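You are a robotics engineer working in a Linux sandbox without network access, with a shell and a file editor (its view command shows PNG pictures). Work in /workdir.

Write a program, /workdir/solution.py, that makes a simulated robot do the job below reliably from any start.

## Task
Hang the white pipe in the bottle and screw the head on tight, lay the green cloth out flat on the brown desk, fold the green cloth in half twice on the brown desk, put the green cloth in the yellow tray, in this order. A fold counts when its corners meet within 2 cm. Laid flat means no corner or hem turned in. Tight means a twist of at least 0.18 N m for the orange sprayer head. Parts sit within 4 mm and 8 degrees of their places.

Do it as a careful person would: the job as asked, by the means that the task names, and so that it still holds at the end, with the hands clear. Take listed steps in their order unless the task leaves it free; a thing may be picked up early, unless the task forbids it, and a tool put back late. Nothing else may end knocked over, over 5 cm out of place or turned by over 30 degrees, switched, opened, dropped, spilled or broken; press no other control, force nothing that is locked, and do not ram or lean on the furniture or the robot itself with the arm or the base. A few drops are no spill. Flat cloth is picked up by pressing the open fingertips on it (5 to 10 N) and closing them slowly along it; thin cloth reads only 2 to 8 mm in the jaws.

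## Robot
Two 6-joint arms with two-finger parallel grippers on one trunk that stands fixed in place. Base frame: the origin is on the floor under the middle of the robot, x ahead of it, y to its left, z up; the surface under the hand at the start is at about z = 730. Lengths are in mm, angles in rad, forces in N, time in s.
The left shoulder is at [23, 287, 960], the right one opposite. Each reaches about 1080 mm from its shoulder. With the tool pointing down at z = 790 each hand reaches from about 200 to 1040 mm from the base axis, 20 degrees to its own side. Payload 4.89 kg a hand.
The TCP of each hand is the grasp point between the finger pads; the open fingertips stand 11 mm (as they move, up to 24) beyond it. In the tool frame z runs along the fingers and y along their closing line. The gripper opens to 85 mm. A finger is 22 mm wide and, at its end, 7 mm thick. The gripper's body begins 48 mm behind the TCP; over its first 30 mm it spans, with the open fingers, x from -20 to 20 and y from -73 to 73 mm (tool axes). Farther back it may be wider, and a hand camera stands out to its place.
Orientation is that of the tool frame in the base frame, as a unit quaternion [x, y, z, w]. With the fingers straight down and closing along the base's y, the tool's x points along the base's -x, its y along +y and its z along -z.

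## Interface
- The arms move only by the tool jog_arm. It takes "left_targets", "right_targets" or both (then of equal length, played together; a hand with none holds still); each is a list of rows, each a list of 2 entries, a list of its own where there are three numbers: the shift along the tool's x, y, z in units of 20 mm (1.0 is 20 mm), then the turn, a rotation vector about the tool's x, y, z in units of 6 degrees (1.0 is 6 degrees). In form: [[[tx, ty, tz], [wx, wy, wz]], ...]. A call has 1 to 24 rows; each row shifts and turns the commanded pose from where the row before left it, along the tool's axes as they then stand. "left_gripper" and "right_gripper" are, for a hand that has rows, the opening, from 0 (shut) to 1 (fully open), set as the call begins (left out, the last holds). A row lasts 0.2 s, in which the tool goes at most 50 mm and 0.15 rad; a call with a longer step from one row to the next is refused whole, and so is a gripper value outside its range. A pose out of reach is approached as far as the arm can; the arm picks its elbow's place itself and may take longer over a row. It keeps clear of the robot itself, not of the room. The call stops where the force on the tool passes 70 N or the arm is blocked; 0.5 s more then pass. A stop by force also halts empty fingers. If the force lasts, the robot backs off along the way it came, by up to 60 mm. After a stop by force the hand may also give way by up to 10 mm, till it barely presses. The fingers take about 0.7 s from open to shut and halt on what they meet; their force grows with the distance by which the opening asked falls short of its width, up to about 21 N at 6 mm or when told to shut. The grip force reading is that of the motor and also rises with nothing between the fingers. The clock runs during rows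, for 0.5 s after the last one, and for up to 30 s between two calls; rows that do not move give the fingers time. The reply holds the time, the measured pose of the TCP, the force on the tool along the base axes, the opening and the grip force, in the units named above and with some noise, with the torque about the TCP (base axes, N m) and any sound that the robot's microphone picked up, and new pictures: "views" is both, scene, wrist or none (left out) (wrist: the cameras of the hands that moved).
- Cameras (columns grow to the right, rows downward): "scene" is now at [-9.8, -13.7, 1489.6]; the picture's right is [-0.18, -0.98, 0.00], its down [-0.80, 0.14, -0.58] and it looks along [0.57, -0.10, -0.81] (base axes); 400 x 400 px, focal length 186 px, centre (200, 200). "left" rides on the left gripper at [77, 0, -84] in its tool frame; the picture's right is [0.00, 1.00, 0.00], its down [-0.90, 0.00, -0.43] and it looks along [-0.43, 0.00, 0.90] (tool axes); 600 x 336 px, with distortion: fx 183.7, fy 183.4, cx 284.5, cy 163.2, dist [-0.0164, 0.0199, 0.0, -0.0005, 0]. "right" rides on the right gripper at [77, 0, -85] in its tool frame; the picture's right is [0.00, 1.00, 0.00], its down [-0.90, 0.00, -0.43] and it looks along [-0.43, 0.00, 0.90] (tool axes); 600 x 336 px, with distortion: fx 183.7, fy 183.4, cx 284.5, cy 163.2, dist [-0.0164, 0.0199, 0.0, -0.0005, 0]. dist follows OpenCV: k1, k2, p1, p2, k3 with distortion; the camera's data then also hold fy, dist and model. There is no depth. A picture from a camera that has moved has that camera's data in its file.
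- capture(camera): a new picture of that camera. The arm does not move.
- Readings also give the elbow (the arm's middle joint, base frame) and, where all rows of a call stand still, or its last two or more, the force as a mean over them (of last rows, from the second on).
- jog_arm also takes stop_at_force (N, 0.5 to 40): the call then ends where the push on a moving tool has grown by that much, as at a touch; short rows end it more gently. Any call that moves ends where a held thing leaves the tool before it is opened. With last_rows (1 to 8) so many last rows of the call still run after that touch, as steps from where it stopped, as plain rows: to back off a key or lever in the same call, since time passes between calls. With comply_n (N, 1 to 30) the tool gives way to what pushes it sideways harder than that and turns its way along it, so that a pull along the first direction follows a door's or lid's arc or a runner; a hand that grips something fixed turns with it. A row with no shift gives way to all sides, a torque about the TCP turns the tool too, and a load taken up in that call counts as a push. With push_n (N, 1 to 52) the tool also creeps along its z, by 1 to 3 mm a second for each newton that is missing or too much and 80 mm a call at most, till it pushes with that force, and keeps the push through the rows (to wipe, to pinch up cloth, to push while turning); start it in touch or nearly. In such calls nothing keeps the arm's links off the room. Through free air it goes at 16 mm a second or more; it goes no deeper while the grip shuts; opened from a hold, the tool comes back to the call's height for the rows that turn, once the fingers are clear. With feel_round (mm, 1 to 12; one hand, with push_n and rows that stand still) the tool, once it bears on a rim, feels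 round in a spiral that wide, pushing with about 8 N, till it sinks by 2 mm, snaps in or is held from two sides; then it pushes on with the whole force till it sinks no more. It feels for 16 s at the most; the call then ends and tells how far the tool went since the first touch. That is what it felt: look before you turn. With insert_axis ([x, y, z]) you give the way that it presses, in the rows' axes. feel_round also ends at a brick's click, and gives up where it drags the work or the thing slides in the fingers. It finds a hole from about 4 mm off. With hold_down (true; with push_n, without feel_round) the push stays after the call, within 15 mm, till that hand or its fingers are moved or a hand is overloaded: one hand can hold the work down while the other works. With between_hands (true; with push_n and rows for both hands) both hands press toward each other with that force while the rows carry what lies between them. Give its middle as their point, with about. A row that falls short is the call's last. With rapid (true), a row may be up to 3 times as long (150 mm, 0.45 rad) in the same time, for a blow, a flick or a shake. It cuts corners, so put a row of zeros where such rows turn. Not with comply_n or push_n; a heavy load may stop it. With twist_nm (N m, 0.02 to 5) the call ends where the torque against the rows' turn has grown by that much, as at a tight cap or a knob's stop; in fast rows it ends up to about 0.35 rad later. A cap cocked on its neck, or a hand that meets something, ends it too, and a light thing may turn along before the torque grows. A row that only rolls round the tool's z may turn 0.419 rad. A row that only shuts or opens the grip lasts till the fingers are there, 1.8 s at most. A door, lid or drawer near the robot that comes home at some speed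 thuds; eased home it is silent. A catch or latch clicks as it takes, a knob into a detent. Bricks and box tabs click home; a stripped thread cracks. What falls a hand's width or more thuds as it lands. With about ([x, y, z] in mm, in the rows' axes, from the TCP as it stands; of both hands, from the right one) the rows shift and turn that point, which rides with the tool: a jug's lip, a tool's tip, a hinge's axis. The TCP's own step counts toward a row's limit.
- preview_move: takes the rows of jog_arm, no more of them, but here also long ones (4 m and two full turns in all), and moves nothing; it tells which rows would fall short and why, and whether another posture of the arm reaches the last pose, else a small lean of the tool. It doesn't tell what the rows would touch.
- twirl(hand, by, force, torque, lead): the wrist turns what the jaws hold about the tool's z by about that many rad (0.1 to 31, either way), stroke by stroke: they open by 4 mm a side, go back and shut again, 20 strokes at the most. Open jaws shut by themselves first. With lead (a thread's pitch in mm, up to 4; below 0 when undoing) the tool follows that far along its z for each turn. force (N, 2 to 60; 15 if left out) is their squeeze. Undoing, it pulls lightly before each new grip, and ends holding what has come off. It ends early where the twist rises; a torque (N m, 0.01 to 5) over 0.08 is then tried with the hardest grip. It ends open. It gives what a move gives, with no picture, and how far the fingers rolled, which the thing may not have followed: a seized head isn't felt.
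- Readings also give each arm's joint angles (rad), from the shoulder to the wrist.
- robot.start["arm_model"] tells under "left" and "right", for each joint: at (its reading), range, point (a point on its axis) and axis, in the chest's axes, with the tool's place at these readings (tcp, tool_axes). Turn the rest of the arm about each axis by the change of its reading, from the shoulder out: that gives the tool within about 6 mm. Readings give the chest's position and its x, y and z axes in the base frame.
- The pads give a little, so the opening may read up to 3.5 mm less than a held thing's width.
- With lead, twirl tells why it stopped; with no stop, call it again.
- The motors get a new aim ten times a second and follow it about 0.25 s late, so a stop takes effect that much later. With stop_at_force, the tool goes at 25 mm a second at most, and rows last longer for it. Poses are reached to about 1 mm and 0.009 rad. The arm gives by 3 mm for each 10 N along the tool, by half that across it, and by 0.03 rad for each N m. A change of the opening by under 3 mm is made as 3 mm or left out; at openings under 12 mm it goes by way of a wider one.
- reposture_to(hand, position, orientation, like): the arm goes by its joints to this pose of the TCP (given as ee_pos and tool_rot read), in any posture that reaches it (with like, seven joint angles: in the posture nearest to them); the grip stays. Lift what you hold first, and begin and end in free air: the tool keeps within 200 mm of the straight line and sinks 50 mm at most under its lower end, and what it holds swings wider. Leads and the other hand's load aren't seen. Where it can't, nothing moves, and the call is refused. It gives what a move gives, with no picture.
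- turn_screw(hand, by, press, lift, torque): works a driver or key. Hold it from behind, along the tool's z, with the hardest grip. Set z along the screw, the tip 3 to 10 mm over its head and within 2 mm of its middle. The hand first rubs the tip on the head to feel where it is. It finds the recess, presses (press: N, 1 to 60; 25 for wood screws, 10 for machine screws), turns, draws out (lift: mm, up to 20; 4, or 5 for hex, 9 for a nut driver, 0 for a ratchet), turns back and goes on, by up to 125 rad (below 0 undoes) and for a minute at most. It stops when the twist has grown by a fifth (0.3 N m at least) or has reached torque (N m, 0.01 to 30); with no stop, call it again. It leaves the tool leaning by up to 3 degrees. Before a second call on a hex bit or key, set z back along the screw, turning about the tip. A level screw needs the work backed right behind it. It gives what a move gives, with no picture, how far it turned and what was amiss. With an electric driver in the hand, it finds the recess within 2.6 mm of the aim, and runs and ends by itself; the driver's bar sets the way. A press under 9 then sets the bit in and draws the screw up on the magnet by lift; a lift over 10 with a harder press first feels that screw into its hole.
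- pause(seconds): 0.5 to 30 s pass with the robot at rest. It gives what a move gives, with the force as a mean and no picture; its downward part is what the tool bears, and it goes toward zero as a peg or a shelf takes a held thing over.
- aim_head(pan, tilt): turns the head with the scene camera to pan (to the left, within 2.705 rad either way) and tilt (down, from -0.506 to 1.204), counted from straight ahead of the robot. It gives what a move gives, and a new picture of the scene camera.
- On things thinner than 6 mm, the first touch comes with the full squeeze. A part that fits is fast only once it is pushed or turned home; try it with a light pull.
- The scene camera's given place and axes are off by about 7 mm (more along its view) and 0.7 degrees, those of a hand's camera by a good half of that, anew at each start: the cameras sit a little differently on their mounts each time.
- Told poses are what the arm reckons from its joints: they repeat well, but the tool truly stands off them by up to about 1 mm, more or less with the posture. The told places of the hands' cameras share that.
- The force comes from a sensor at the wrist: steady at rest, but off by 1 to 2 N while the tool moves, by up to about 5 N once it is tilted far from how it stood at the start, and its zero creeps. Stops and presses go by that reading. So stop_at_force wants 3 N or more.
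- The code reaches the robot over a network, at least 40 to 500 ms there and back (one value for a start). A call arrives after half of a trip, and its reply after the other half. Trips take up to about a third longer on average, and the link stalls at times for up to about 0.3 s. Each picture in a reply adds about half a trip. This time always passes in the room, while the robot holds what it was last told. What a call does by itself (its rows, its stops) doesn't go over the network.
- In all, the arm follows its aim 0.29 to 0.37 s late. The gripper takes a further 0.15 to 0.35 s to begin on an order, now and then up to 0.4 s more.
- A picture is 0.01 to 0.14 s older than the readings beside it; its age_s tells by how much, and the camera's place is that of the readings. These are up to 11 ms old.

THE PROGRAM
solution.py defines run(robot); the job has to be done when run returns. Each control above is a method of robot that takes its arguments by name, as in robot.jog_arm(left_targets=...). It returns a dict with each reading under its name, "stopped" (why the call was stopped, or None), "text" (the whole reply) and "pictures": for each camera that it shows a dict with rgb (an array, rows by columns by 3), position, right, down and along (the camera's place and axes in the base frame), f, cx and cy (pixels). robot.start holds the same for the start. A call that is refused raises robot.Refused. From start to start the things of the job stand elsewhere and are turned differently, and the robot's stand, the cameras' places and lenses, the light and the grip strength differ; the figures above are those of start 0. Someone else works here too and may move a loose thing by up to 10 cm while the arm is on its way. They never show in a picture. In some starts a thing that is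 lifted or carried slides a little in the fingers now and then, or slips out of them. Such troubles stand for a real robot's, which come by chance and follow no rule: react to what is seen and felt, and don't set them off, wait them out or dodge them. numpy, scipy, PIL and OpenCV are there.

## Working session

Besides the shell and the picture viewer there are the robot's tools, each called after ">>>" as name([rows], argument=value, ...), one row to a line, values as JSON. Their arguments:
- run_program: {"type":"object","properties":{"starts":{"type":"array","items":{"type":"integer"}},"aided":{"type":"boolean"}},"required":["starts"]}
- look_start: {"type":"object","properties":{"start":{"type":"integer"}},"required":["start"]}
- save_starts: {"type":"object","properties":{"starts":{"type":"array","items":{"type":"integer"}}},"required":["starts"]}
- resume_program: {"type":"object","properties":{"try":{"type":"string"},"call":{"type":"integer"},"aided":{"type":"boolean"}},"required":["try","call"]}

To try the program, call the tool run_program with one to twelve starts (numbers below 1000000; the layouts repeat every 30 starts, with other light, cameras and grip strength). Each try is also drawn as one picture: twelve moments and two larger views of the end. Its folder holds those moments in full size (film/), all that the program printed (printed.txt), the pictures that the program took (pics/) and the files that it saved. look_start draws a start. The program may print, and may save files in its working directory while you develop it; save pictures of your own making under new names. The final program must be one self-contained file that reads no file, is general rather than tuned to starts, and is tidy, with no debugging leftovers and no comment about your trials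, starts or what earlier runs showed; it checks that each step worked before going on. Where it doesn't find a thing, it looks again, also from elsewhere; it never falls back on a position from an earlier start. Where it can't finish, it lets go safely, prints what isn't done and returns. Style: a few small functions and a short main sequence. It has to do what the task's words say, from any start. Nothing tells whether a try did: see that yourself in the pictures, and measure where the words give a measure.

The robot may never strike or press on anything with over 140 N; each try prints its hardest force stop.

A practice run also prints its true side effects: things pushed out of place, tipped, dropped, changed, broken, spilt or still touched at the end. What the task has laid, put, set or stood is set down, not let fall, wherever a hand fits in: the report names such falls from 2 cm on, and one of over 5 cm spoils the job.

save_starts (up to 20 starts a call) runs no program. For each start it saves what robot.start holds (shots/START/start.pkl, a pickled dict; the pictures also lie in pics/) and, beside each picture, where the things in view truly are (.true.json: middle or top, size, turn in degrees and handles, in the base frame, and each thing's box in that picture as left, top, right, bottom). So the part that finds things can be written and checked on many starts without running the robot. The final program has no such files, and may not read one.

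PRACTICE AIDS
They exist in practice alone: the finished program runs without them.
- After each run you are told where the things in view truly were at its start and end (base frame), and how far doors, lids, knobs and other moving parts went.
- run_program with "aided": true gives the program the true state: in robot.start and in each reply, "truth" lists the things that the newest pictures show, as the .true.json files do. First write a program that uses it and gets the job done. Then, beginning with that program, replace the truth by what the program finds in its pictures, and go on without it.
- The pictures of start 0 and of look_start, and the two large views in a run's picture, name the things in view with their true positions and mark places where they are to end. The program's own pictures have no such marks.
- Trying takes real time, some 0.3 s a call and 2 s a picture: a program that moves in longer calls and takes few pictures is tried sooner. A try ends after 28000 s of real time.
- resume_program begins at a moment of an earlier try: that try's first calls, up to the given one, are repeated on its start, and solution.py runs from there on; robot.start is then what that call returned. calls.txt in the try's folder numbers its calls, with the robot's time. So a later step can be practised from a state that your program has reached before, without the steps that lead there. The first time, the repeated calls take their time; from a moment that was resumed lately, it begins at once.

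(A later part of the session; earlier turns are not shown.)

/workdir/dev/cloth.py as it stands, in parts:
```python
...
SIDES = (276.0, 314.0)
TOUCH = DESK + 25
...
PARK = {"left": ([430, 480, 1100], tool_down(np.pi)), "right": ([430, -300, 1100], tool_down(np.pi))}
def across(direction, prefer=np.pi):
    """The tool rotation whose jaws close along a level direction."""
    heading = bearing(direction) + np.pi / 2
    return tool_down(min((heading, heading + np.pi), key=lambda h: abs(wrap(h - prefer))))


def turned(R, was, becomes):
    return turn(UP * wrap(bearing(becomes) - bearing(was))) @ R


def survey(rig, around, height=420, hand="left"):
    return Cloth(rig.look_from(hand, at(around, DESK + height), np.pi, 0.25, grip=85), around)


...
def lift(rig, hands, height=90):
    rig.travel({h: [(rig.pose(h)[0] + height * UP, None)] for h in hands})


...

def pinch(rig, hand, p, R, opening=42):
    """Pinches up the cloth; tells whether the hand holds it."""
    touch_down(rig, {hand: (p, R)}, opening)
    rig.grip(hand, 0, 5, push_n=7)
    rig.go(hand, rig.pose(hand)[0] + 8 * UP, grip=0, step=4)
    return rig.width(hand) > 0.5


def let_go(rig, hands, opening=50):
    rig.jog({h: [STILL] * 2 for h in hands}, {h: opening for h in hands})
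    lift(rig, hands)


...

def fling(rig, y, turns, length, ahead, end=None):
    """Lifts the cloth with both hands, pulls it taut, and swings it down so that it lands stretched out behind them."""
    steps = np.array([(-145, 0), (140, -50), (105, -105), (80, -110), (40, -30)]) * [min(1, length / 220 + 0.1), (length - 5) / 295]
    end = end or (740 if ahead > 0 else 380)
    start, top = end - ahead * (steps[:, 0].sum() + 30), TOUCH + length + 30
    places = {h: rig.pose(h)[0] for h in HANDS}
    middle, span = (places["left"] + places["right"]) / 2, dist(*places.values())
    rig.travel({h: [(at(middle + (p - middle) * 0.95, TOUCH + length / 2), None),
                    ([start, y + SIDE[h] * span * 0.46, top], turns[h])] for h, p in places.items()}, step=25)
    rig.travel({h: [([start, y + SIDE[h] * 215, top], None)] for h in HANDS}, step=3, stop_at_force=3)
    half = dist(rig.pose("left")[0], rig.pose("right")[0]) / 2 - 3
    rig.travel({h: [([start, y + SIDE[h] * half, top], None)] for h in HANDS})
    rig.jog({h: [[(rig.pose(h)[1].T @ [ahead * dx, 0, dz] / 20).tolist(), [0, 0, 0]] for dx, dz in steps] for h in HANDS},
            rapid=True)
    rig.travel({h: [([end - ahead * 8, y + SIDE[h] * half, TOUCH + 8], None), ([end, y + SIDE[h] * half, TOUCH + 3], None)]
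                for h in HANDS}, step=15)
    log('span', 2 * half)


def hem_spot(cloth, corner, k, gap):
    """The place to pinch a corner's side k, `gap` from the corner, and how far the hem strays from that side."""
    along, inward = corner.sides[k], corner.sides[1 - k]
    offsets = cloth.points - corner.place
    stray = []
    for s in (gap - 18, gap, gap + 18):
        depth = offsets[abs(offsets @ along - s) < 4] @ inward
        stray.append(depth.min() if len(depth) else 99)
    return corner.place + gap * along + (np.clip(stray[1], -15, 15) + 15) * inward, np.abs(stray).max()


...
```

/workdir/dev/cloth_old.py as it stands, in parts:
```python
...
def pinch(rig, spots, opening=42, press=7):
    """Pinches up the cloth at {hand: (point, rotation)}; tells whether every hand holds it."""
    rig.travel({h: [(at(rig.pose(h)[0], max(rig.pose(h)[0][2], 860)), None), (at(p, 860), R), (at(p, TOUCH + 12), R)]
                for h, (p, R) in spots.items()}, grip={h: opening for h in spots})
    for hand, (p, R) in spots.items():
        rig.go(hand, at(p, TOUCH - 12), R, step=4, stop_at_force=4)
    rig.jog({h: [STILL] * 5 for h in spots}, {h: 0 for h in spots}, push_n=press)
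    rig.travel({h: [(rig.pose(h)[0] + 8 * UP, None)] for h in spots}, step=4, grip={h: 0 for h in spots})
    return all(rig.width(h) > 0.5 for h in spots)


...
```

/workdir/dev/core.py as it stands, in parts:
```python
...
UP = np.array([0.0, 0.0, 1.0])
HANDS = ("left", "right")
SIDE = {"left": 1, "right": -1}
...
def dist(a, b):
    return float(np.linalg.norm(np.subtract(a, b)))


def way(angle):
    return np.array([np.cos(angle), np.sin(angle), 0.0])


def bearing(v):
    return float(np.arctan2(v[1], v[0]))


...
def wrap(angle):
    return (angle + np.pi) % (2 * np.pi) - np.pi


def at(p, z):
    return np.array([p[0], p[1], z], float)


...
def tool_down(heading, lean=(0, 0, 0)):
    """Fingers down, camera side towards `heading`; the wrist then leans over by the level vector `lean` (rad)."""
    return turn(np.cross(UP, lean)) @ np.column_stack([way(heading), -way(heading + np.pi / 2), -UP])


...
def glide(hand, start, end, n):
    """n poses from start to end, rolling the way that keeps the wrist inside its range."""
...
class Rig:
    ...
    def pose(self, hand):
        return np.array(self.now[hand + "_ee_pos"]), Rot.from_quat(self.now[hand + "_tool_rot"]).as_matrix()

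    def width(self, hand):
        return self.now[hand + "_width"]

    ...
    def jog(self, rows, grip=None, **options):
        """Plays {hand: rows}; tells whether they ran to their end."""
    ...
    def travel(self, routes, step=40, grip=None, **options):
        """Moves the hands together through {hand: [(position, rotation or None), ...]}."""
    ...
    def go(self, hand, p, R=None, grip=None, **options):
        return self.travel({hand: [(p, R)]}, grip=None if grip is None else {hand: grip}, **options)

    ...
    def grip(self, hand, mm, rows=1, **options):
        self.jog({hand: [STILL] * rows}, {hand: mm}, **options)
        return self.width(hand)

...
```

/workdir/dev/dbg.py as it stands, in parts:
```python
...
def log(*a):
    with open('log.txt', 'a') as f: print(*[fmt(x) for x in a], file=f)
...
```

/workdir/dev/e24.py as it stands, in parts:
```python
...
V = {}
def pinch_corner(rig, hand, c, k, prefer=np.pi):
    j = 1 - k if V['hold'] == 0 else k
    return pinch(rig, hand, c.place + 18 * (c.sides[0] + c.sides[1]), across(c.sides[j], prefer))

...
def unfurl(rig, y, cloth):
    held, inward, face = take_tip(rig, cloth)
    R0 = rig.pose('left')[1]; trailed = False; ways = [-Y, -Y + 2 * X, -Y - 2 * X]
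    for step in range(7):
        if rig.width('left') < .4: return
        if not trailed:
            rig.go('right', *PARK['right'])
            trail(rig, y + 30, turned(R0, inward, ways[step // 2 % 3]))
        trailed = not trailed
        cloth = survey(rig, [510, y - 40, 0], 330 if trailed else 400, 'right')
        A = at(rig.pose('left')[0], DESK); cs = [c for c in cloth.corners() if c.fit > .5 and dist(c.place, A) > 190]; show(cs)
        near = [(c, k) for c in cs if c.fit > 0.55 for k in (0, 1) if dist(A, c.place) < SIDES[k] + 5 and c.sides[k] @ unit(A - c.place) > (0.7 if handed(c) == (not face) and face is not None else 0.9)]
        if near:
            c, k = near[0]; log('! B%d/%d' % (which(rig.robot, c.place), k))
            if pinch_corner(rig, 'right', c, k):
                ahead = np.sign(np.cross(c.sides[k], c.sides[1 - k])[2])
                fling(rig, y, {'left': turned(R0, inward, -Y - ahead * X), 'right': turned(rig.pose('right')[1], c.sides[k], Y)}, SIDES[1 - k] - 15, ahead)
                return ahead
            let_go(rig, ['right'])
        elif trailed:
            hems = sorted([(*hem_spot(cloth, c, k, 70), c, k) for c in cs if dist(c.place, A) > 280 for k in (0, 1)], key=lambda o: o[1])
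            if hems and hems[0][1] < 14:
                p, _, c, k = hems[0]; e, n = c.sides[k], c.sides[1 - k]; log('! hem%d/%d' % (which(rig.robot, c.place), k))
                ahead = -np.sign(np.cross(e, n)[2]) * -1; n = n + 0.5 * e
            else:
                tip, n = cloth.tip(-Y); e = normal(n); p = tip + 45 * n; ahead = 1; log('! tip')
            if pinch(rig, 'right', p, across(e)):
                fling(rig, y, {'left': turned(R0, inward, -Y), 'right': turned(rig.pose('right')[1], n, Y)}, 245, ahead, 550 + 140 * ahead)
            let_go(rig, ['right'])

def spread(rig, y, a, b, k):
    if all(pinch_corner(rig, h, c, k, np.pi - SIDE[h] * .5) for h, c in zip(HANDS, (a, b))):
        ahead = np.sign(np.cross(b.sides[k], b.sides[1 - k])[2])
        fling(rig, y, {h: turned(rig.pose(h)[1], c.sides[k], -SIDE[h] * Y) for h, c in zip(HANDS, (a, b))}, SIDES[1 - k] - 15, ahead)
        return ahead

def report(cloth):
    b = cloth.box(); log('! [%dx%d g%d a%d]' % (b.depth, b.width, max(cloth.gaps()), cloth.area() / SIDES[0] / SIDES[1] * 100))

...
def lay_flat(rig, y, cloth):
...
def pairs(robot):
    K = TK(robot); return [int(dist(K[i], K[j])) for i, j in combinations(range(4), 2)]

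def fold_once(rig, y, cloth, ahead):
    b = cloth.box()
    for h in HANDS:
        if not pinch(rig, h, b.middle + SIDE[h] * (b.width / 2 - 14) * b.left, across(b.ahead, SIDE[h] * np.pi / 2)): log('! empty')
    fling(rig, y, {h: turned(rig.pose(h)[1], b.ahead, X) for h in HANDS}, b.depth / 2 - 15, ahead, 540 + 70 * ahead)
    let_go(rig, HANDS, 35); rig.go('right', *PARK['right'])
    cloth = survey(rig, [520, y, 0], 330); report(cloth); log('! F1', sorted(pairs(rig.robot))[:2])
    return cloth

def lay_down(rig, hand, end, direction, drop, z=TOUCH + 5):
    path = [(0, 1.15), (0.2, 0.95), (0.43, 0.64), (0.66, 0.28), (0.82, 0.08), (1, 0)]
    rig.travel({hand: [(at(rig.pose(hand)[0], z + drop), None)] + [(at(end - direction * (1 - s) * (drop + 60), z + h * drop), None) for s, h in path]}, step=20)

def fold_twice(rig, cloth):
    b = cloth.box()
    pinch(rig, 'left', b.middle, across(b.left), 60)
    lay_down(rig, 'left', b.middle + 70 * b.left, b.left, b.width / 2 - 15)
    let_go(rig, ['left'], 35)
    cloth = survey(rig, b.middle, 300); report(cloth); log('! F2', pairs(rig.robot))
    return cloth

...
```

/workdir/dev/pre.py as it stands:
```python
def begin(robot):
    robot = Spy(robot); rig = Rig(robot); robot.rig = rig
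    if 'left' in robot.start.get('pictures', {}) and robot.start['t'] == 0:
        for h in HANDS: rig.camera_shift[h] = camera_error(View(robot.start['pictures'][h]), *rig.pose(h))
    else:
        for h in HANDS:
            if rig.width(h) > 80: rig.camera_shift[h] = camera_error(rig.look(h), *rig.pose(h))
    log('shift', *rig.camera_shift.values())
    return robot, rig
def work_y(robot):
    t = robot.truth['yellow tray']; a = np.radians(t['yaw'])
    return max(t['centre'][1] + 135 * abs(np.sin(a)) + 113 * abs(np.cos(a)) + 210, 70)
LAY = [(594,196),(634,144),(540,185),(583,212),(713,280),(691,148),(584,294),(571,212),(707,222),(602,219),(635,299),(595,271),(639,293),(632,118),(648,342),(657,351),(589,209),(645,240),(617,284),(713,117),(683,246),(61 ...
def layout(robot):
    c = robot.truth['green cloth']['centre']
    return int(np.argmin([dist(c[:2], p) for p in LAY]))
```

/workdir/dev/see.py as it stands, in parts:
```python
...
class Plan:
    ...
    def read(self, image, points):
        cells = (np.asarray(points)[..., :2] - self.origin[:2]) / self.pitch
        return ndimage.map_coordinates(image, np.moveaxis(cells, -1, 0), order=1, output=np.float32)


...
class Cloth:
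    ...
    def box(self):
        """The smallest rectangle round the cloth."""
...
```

```bash
cd /workdir/dev && python3 - <<'EOF'
s=open('cloth.py').read()
a=s.index('def fling'); b=s.index('def hem_spot')
s=s[:a]+'''def hold_up(rig, turns, middle, span):
    """Lifts the cloth with both hands to `middle` and pulls it taut along y, by `span` at most; tells the span."""
    (left, _), (right, _) = starts = [rig.pose(h) for h in HANDS]
    half, centre = min(dist(left, right), span) * 0.47, (left + right) / 2
    swing, routes = bearing(left - right), {}
    for hand, start in zip(HANDS, starts):
        routes[hand] = [(at(centre, 0.3 * centre[2] + 0.7 * middle[2]) + SIDE[hand] * half * way(swing), None)]
        for s, (p, R) in zip((1 / 3, 2 / 3, 1), glide(hand, (at(centre, middle[2]), start[1]), (middle, turns[hand]), 3)):
            routes[hand].append((p + SIDE[hand] * half * way(swing + s * wrap(np.pi / 2 - swing)), R))
    rig.travel(routes, step=25)
    if not rig.travel({h: [(middle + SIDE[h] * span / 2 * Y, None)] for h in HANDS}, step=3, stop_at_force=3):
        span = dist(rig.pose("left")[0], rig.pose("right")[0]) - 6
        rig.travel({h: [(middle + SIDE[h] * span / 2 * Y, None)] for h in HANDS})
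    return span


def swing_rows(length):
    return np.array([(-145, 0), (140, -50), (105, -105), (80, -110), (40, -30)]) * [min(1, length / 220 + 0.1), (length - 5) / 295]


def fling(rig, hands, direction, length):
    """Swings the hanging cloth down so that it lands stretched out behind the hands."""
    ends = {h: at(rig.pose(h)[0] + (swing_rows(length)[:, 0].sum() + 30) * direction, TOUCH + 4) for h in hands}
    rig.jog({h: [[(rig.pose(h)[1].T @ (s * direction + z * UP) / 20).tolist(), [0, 0, 0]] for s, z in swing_rows(length)] for h in hands},
            rapid=True)
    rig.travel({h: [(p - 8 * direction + 5 * UP, None), (p, None)] for h, p in ends.items()}, step=15)


def fling_both(rig, y, turns, span, length, ahead, end=None):
    end = end or (740 if ahead > 0 else 380)
    span = hold_up(rig, turns, np.array([end - ahead * (swing_rows(length)[:, 0].sum() + 30), y, TOUCH + length + 30]), span)
    log('span', span)
    fling(rig, HANDS, ahead * X, length)
    return span


'''+s[b:]
s=s.replace('def pinch(rig, hand, p, R, opening=42):','def pinch(rig, hand, p, R, opening=42, press=7):').replace('push_n=7','push_n=press')
open('cloth.py','w').write(s)
s=open('e24.py').read()
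s=s.replace('''    j = 1 - k if V['hold'] == 0 else k
''','''    j = 1 - k
''')
s=s.replace('''                fling(rig, y, {'left': turned(R0, inward, -Y - ahead * X), 'right': turned(rig.pose('right')[1], c.sides[k], Y)}, SIDES[1 - k] - 15, ahead)
                return ahead
''','''                span = fling_both(rig, y, {'left': turned(R0, inward, -Y - ahead * X), 'right': turned(rig.pose('right')[1], c.sides[k], Y)}, SIDES[k] + 10, SIDES[1 - k] - 15, ahead)
                if span < SIDES[k] - 25 and rig.width('right') > .4: return ahead
                trailed = True
''')
s=s.replace("fling(rig, y, {'left': turned(R0, inward, -Y), 'right': turned(rig.pose('right')[1], n, Y)}, 245,","fling_both(rig, y, {'left': turned(R0, inward, -Y), 'right': turned(rig.pose('right')[1], n, Y)}, 380, 245,")
s=s.replace("fling(rig, y, {h: turned(rig.pose(h)[1], c.sides[k], -SIDE[h] * Y) for h, c in zip(HANDS, (a, b))}, SIDES[1 - k] - 15, ahead)","fling_both(rig, y, {h: turned(rig.pose(h)[1], c.sides[k], -SIDE[h] * Y) for h, c in zip(HANDS, (a, b))}, SIDES[k] - 38, SIDES[1 - k] - 15, ahead)")
s=s.replace("fling(rig, y, {h: turned(rig.pose(h)[1], b.ahead, X) for h in HANDS}, b.depth / 2 - 15,","fling_both(rig, y, {h: turned(rig.pose(h)[1], b.ahead, X) for h in HANDS}, b.width - 30, b.depth / 2 - 15,")
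a=s.index('def lay_down')
s=s[:a]+'''def fold_twice(rig, y, cloth):
    b = cloth.box(); F = V['F']; length = b.width / 2 - 15
    if F < 2:
        for h in HANDS:
            out = SIDE[h] * b.ahead
            pinch(rig, h, b.middle + (b.depth / 2 - 17) * out, tool_down(bearing(-b.ahead), 0.38 * out), [42, 60][F], 10)
        fling_both(rig, y, {h: turned(rig.pose(h)[1], b.ahead, Y) for h in HANDS}, b.depth - 35, length, -1, 480)
        let_go(rig, HANDS, 35); rig.go('right', *PARK['right'])
    else:
        pinch(rig, 'left', b.middle, across(b.left), 60, 10)
        rig.travel({'left': [(at(b.middle, TOUCH + length + 30), None), ([670, y, TOUCH + length + 30], turned(rig.pose('left')[1], b.ahead, Y))]}, step=20)
        fling(rig, ['left'], -X, length)
        let_go(rig, ['left'], 35)
    cloth = survey(rig, [530, y, 0], 300); report(cloth); log('! F2', pairs(rig.robot))
    return cloth

def transfer(rig, y, cloth, T):
    b = cloth.box()
    if T == 1:
        pinch(rig, 'left', b.middle - (b.depth / 2 - 22) * b.ahead, tool_down(bearing(b.left), -0.15 * b.ahead), 60, 10)
        length = b.depth - 20
        rig.travel({'left': [(at(b.middle, TOUCH + length), None), ([670, y, TOUCH + length + 30], tool_down(np.pi / 2))]}, step=20)
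        fling(rig, ['left'], -X, length)
        let_go(rig, ['left'], 50)
    else:
        p = b.middle - (T == 2) * (b.depth / 2 - 45) * b.ahead
        pinch(rig, 'left', p, across(b.left), 66, 10)
        rig.travel({'left': [(at(p, 950), None), (at(p + 80 * X, 950), None), (at(p, TOUCH + 25), None)]}, step=20)
        rig.go('left', at(p, TOUCH - 5), step=4, stop_at_force=4)
        rig.grip('left', 70, 4, push_n=4); lift(rig, ['left'])
    cloth = survey(rig, [530, y, 0], 300); report(cloth); log('! T%d' % T, pairs(rig.robot))
    return cloth

def run(robot):
    robot, rig = begin(robot); y = work_y(robot); V.update(F=layout(robot) % 3); log('!', V)
    done = lay_flat(rig, y, survey(rig, np.array(robot.truth['green cloth']['centre']), 280))
    if done:
        cloth = fold_once(rig, y, done[0], done[1] or 1)
        cloth = fold_twice(rig, y, cloth)
        for n in range(3): cloth = transfer(rig, y, cloth, (layout(robot) // 3 + n) % 3)
'''
open('e25.py','w').write(s)
EOF
./mk.sh core.py see.py cloth.py dbg.py pre.py e25.py
```

```text
(no output)
```

>>> run_program(starts=[0,1,2,3,4,5,6,7,8,9,10,11], aided=true)

```text
start 0: the program ran to its end; ended at 293 s after 118 calls; force stops 0; side effects: none; picture: runs/032_start0/film.png
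truly, at the start (base frame, mm): small bottle middle [513.0, -252.0, 809.0], turned 88.0 degrees; suction pipe middle [563.0, -395.0, 741.0], turned 88.0 degrees; orange sprayer head middle [613.0, -270.0, 764.0], turned 88.0 degrees; green cloth middle [594.0, 196.0, 753.0], its own corners [[619.0, 189.0, 734.0], [629.0, 97.0, 747.0], [576.0, 127.0, 737.0], [641.0, 296.0, 732.0]], 19% lying open; brown desk top [613.0, -95.0, 730.0], turned -90.0 degrees; round tray top [566.0, -333.0, 734.0], turned 88.0 degrees; yellow tray middle [566.0, -333.0, 756.0], turned 88.0 degrees
truly, at the end (base frame, mm): small bottle middle [513.0, -252.0, 809.0], turned 88.0 degrees; suction pipe middle [563.0, -395.0, 741.0], turned 88.0 degrees; orange sprayer head middle [613.0, -270.0, 764.0], turned 88.0 degrees; green cloth middle [549.0, 82.0, 749.0], its own corners [[627.0, 129.0, 731.0], [610.0, 134.0, 732.0], [613.0, 84.0, 738.0], [600.0, 97.0, 731.0]], 16% lying open; brown desk top [613.0, -95.0, 730.0], turned -90.0 degrees; round tray top [566.0, -333.0, 734.0], turned 88.0 degrees; yellow tray middle [566.0, -333.0, 756.0], turned 88.0 degrees

start 1: the program ran to its end; ended at 307 s after 119 calls; force stops 0; side effects: none; picture: runs/032_start1/film.png
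truly, at the start (base frame, mm): small bottle middle [596.0, -223.0, 809.0], turned 64.0 degrees; suction pipe middle [582.0, -373.0, 741.0], turned 64.0 degrees; orange sprayer head middle [679.0, -281.0, 764.0], turned 64.0 degrees; green cloth middle [634.0, 144.0, 752.0], its own corners [[660.0, 129.0, 731.0], [658.0, 44.0, 746.0], [577.0, 119.0, 761.0], [695.0, 241.0, 732.0]], 22% lying open; brown desk top [713.0, -145.0, 730.0], turned -90.0 degrees; round tray top [610.0, -319.0, 734.0], turned 64.0 degrees; yellow tray middle [610.0, -319.0, 756.0], turned 64.0 degrees
truly, at the end (base frame, mm): small bottle middle [596.0, -223.0, 809.0], turned 64.0 degrees; suction pipe middle [582.0, -373.0, 741.0], turned 64.0 degrees; orange sprayer head middle [679.0, -281.0, 764.0], turned 64.0 degrees; green cloth middle [559.0, 79.0, 748.0], its own corners [[601.0, 87.0, 734.0], [605.0, 112.0, 751.0], [619.0, 138.0, 731.0], [586.0, 101.0, 737.0]], 18% lying open; brown desk top [713.0, -145.0, 730.0], turned -90.0 degrees; round tray top [610.0, -319.0, 734.0], turned 64.0 degrees; yellow tray middle [610.0, -319.0, 756.0], turned 64.0 degrees

start 2: the program ran to its end; ended at 308 s after 130 calls; force stops 0; side effects: none; picture: runs/032_start2/film.png
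truly, at the start (base frame, mm): small bottle middle [401.0, -266.0, 809.0], turned 163.0 degrees; suction pipe middle [552.0, -256.0, 741.0], turned 163.0 degrees; orange sprayer head middle [446.0, -175.0, 764.0], turned 163.0 degrees; green cloth middle [540.0, 185.0, 749.0], its own corners [[590.0, 203.0, 732.0], [637.0, 119.0, 758.0], [498.0, 191.0, 731.0], [552.0, 293.0, 738.0]], 27% lying open; brown desk top [613.0, -45.0, 730.0], turned -90.0 degrees; round tray top [494.0, -237.0, 734.0], turned 163.0 degrees; yellow tray middle [494.0, -237.0, 756.0], turned 163.0 degrees
truly, at the end (base frame, mm): small bottle middle [401.0, -266.0, 809.0], turned 163.0 degrees; suction pipe middle [552.0, -256.0, 741.0], turned 163.0 degrees; orange sprayer head middle [446.0, -175.0, 764.0], turned 163.0 degrees; green cloth middle [517.0, 122.0, 746.0], its own corners [[598.0, 62.0, 733.0], [548.0, 141.0, 742.0], [596.0, 122.0, 734.0], [582.0, 102.0, 746.0]], 21% lying open; brown desk top [613.0, -45.0, 730.0], turned -90.0 degrees; round tray top [494.0, -237.0, 734.0], turned 163.0 degrees; yellow tray middle [494.0, -237.0, 756.0], turned 163.0 degrees

start 3: the program ran to its end; ended at 303 s after 124 calls; force stops 0; side effects: none; picture: runs/032_start3/film.png
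truly, at the start (base frame, mm): small bottle middle [558.0, -317.0, 809.0], turned 136.0 degrees; suction pipe middle [698.0, -375.0, 741.0], turned 136.0 degrees; orange sprayer head middle [639.0, -255.0, 764.0], turned 136.0 degrees; green cloth middle [583.0, 212.0, 752.0], its own corners [[627.0, 196.0, 731.0], [616.0, 111.0, 741.0], [529.0, 259.0, 733.0], [650.0, 283.0, 731.0]], 23% lying open; brown desk top [663.0, -95.0, 730.0], turned -90.0 degrees; round tray top [654.0, -332.0, 734.0], turned 136.0 degrees; yellow tray middle [654.0, -332.0, 756.0], turned 136.0 degrees
truly, at the end (base frame, mm): small bottle middle [558.0, -317.0, 809.0], turned 136.0 degrees; suction pipe middle [698.0, -375.0, 741.0], turned 136.0 degrees; orange sprayer head middle [639.0, -255.0, 764.0], turned 136.0 degrees; green cloth middle [631.0, 68.0, 746.0], its own corners [[697.0, 75.0, 734.0], [620.0, 102.0, 743.0], [636.0, 141.0, 731.0], [713.0, 21.0, 736.0]], 20% lying open; brown desk top [663.0, -95.0, 730.0], turned -90.0 degrees; round tray top [654.0, -332.0, 734.0], turned 136.0 degrees; yellow tray middle [654.0, -332.0, 756.0], turned 136.0 degrees

start 4: the program ran to its end; ended at 317 s after 120 calls; force stops 0; side effects: none; picture: runs/032_start4/film.png
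truly, at the start (base frame, mm): small bottle middle [617.0, -131.0, 809.0], turned 142.0 degrees; suction pipe middle [762.0, -175.0, 741.0], turned 142.0 degrees; orange sprayer head middle [690.0, -62.0, 764.0], turned 142.0 degrees; green cloth middle [713.0, 280.0, 752.0], its own corners [[749.0, 276.0, 732.0], [725.0, 177.0, 756.0], [671.0, 238.0, 731.0], [751.0, 386.0, 732.0]], 20% lying open; brown desk top [713.0, 5.0, 730.0], turned -90.0 degrees; round tray top [714.0, -137.0, 734.0], turned 142.0 degrees; yellow tray middle [714.0, -137.0, 756.0], turned 142.0 degrees
truly, at the end (base frame, mm): small bottle middle [617.0, -131.0, 809.0], turned 142.0 degrees; suction pipe middle [762.0, -175.0, 741.0], turned 142.0 degrees; orange sprayer head middle [690.0, -62.0, 764.0], turned 142.0 degrees; green cloth middle [548.0, 238.0, 748.0], its own corners [[611.0, 299.0, 731.0], [514.0, 248.0, 732.0], [626.0, 248.0, 731.0], [647.0, 233.0, 731.0]], 22% lying open; brown desk top [713.0, 5.0, 730.0], turned -90.0 degrees; yellow tray middle [714.0, -137.0, 756.0], turned 142.0 degrees

start 5: the program ran to its end; ended at 270 s after 112 calls; force stops 0; side effects: none; picture: runs/032_start5/film.png
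truly, at the start (base frame, mm): small bottle middle [686.0, -351.0, 809.0], turned -155.0 degrees; suction pipe middle [792.0, -243.0, 741.0], turned -155.0 degrees; orange sprayer head middle [658.0, -254.0, 764.0], turned -155.0 degrees; green cloth middle [691.0, 148.0, 754.0], its own corners [[717.0, 156.0, 735.0], [756.0, 76.0, 739.0], [649.0, 138.0, 787.0], [696.0, 270.0, 731.0]], 23% lying open; brown desk top [713.0, -145.0, 730.0], turned -90.0 degrees; round tray top [736.0, -268.0, 734.0], turned -155.0 degrees; yellow tray middle [736.0, -268.0, 756.0], turned -155.0 degrees
truly, at the end (base frame, mm): small bottle middle [686.0, -351.0, 809.0], turned -155.0 degrees; suction pipe middle [792.0, -243.0, 741.0], turned -155.0 degrees; orange sprayer head middle [658.0, -254.0, 764.0], turned -155.0 degrees; green cloth middle [577.0, 92.0, 747.0], its own corners [[648.0, 121.0, 751.0], [616.0, 129.0, 754.0], [636.0, 166.0, 731.0], [580.0, 107.0, 736.0]], 19% lying open; brown desk top [713.0, -145.0, 730.0], turned -90.0 degrees; round tray top [736.0, -268.0, 734.0], turned -155.0 degrees; yellow tray middle [736.0, -268.0, 756.0], turned -155.0 degrees

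start 6: the program ran to its end; ended at 308 s after 119 calls; force stops 0; side effects: none; picture: runs/032_start6/film.png
truly, at the start (base frame, mm): small bottle middle [437.0, -352.0, 809.0], turned -162.0 degrees; suction pipe middle [555.0, -257.0, 741.0], turned -162.0 degrees; orange sprayer head middle [421.0, -253.0, 764.0], turned -162.0 degrees; green cloth middle [584.0, 294.0, 752.0], its own corners [[612.0, 296.0, 731.0], [642.0, 221.0, 745.0], [592.0, 204.0, 731.0], [602.0, 397.0, 731.0]], 20% lying open; brown desk top [613.0, -45.0, 730.0], turned -90.0 degrees; round tray top [496.0, -275.0, 734.0], turned -162.0 degrees; yellow tray middle [496.0, -275.0, 756.0], turned -162.0 degrees
truly, at the end (base frame, mm): small bottle middle [437.0, -352.0, 809.0], turned -162.0 degrees; suction pipe middle [555.0, -257.0, 741.0], turned -162.0 degrees; orange sprayer head middle [421.0, -253.0, 764.0], turned -162.0 degrees; green cloth middle [547.0, 82.0, 751.0], its own corners [[621.0, 113.0, 731.0], [617.0, 115.0, 731.0], [615.0, 67.0, 733.0], [612.0, 69.0, 732.0]], 14% lying open; brown desk top [613.0, -45.0, 730.0], turned -90.0 degrees; round tray top [496.0, -275.0, 734.0], turned -162.0 degrees; yellow tray middle [496.0, -275.0, 756.0], turned -162.0 degrees

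start 7: the program ran to its end; ended at 281 s after 119 calls; force stops 0; side effects: none; picture: runs/032_start7/film.png
truly, at the start (base frame, mm): small bottle middle [754.0, -464.0, 809.0], turned -93.0 degrees; suction pipe middle [706.0, -320.0, 741.0], turned -93.0 degrees; orange sprayer head middle [654.0, -444.0, 764.0], turned -93.0 degrees; green cloth middle [571.0, 212.0, 749.0], its own corners [[601.0, 203.0, 731.0], [627.0, 126.0, 739.0], [527.0, 196.0, 766.0], [609.0, 335.0, 732.0]], 23% lying open; brown desk top [663.0, -45.0, 730.0], turned -90.0 degrees; round tray top [702.0, -382.0, 734.0], turned -93.0 degrees; yellow tray middle [702.0, -382.0, 756.0], turned -93.0 degrees
truly, at the end (base frame, mm): small bottle middle [754.0, -464.0, 809.0], turned -93.0 degrees; suction pipe middle [706.0, -320.0, 741.0], turned -93.0 degrees; orange sprayer head middle [654.0, -444.0, 764.0], turned -93.0 degrees; green cloth middle [558.0, 96.0, 744.0], its own corners [[629.0, 135.0, 731.0], [577.0, 144.0, 732.0], [617.0, 187.0, 731.0], [601.0, 119.0, 733.0]], 23% lying open; brown desk top [663.0, -45.0, 730.0], turned -90.0 degrees; round tray top [702.0, -382.0, 734.0], turned -93.0 degrees

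start 8: the program ran to its end; ended at 274 s after 113 calls; force stops 0; side effects: none; picture: runs/032_start8/film.png
truly, at the start (base frame, mm): small bottle middle [666.0, -435.0, 809.0], turned -93.0 degrees; suction pipe middle [618.0, -291.0, 741.0], turned -93.0 degrees; orange sprayer head middle [567.0, -415.0, 764.0], turned -93.0 degrees; green cloth middle [707.0, 222.0, 753.0], its own corners [[738.0, 220.0, 731.0], [760.0, 141.0, 742.0], [659.0, 180.0, 755.0], [739.0, 330.0, 732.0]], 21% lying open; brown desk top [713.0, -45.0, 730.0], turned -90.0 degrees; round tray top [615.0, -352.0, 734.0], turned -93.0 degrees; yellow tray middle [615.0, -352.0, 756.0], turned -93.0 degrees
truly, at the end (base frame, mm): small bottle middle [666.0, -435.0, 809.0], turned -93.0 degrees; suction pipe middle [618.0, -291.0, 741.0], turned -93.0 degrees; orange sprayer head middle [567.0, -415.0, 764.0], turned -93.0 degrees; green cloth middle [540.0, 84.0, 747.0], its own corners [[575.0, 37.0, 732.0], [585.0, 17.0, 735.0], [630.0, 71.0, 732.0], [540.0, 100.0, 731.0]], 18% lying open; brown desk top [713.0, -45.0, 730.0], turned -90.0 degrees; round tray top [615.0, -352.0, 734.0], turned -93.0 degrees; yellow tray middle [615.0, -352.0, 756.0], turned -93.0 degrees

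start 9: the program ran to its end; ended at 276 s after 119 calls; force stops 0; side effects: none; picture: runs/032_start9/film.png
truly, at the start (base frame, mm): small bottle middle [610.0, -424.0, 809.0], turned 165.0 degrees; suction pipe middle [761.0, -408.0, 741.0], turned 165.0 degrees; orange sprayer head middle [650.0, -331.0, 764.0], turned 165.0 degrees; green cloth middle [602.0, 219.0, 749.0], its own corners [[633.0, 225.0, 731.0], [660.0, 147.0, 740.0], [547.0, 193.0, 748.0], [613.0, 328.0, 731.0]], 22% lying open; brown desk top [613.0, -45.0, 730.0], turned -90.0 degrees; round tray top [701.0, -391.0, 734.0], turned 165.0 degrees; yellow tray middle [701.0, -391.0, 756.0], turned 165.0 degrees
truly, at the end (base frame, mm): small bottle middle [610.0, -424.0, 809.0], turned 165.0 degrees; suction pipe middle [761.0, -408.0, 741.0], turned 165.0 degrees; orange sprayer head middle [650.0, -331.0, 764.0], turned 165.0 degrees; green cloth middle [587.0, 94.0, 744.0], its own corners [[663.0, 143.0, 746.0], [633.0, 125.0, 770.0], [604.0, 100.0, 732.0], [651.0, 107.0, 733.0]], 21% lying open; brown desk top [613.0, -45.0, 730.0], turned -90.0 degrees; round tray top [701.0, -391.0, 734.0], turned 165.0 degrees

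start 10: the program ran to its end; ended at 478 s after 181 calls; force stops 0; side effects: none; picture: runs/032_start10/film.png
truly, at the start (base frame, mm): small bottle middle [440.0, -398.0, 809.0], turned 150.0 degrees; suction pipe middle [590.0, -422.0, 741.0], turned 150.0 degrees; orange sprayer head middle [504.0, -319.0, 764.0], turned 150.0 degrees; green cloth middle [635.0, 299.0, 753.0], its own corners [[689.0, 287.0, 731.0], [678.0, 206.0, 761.0], [588.0, 329.0, 731.0], [693.0, 385.0, 735.0]], 25% lying open; brown desk top [663.0, 5.0, 730.0], turned -90.0 degrees; round tray top [537.0, -391.0, 734.0], turned 150.0 degrees; yellow tray middle [537.0, -391.0, 756.0], turned 150.0 degrees
truly, at the end (base frame, mm): small bottle middle [440.0, -398.0, 809.0], turned 150.0 degrees; suction pipe middle [590.0, -422.0, 741.0], turned 150.0 degrees; orange sprayer head middle [504.0, -319.0, 764.0], turned 150.0 degrees; green cloth middle [553.0, 57.0, 743.0], its own corners [[566.0, 131.0, 731.0], [592.0, 78.0, 745.0], [637.0, 110.0, 731.0], [595.0, 87.0, 755.0]], 25% lying open; brown desk top [663.0, 5.0, 730.0], turned -90.0 degrees; round tray top [537.0, -391.0, 734.0], turned 150.0 degrees; yellow tray middle [537.0, -391.0, 756.0], turned 150.0 degrees

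start 11: the program ran to its end; ended at 273 s after 113 calls; force stops 0; side effects: none; picture: runs/032_start11/film.png
truly, at the start (base frame, mm): small bottle middle [690.0, -290.0, 809.0], turned -34.0 degrees; suction pipe middle [542.0, -256.0, 741.0], turned -34.0 degrees; orange sprayer head middle [622.0, -364.0, 764.0], turned -34.0 degrees; green cloth middle [595.0, 271.0, 751.0], its own corners [[631.0, 279.0, 733.0], [664.0, 188.0, 757.0], [587.0, 191.0, 731.0], [611.0, 375.0, 732.0]], 21% lying open; brown desk top [663.0, 5.0, 730.0], turned -90.0 degrees; round tray top [593.0, -291.0, 734.0], turned -34.0 degrees; yellow tray middle [593.0, -291.0, 756.0], turned -34.0 degrees
truly, at the end (base frame, mm): small bottle middle [690.0, -290.0, 809.0], turned -34.0 degrees; suction pipe middle [542.0, -256.0, 741.0], turned -34.0 degrees; orange sprayer head middle [622.0, -364.0, 764.0], turned -34.0 degrees; green cloth middle [587.0, 16.0, 745.0], its own corners [[659.0, 33.0, 736.0], [571.0, 104.0, 731.0], [604.0, 21.0, 731.0], [659.0, 13.0, 731.0]], 26% lying open; brown desk top [663.0, 5.0, 730.0], turned -90.0 degrees; round tray top [593.0, -291.0, 734.0], turned -34.0 degrees; yellow tray middle [593.0, -291.0, 756.0], turned -34.0 degrees
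```

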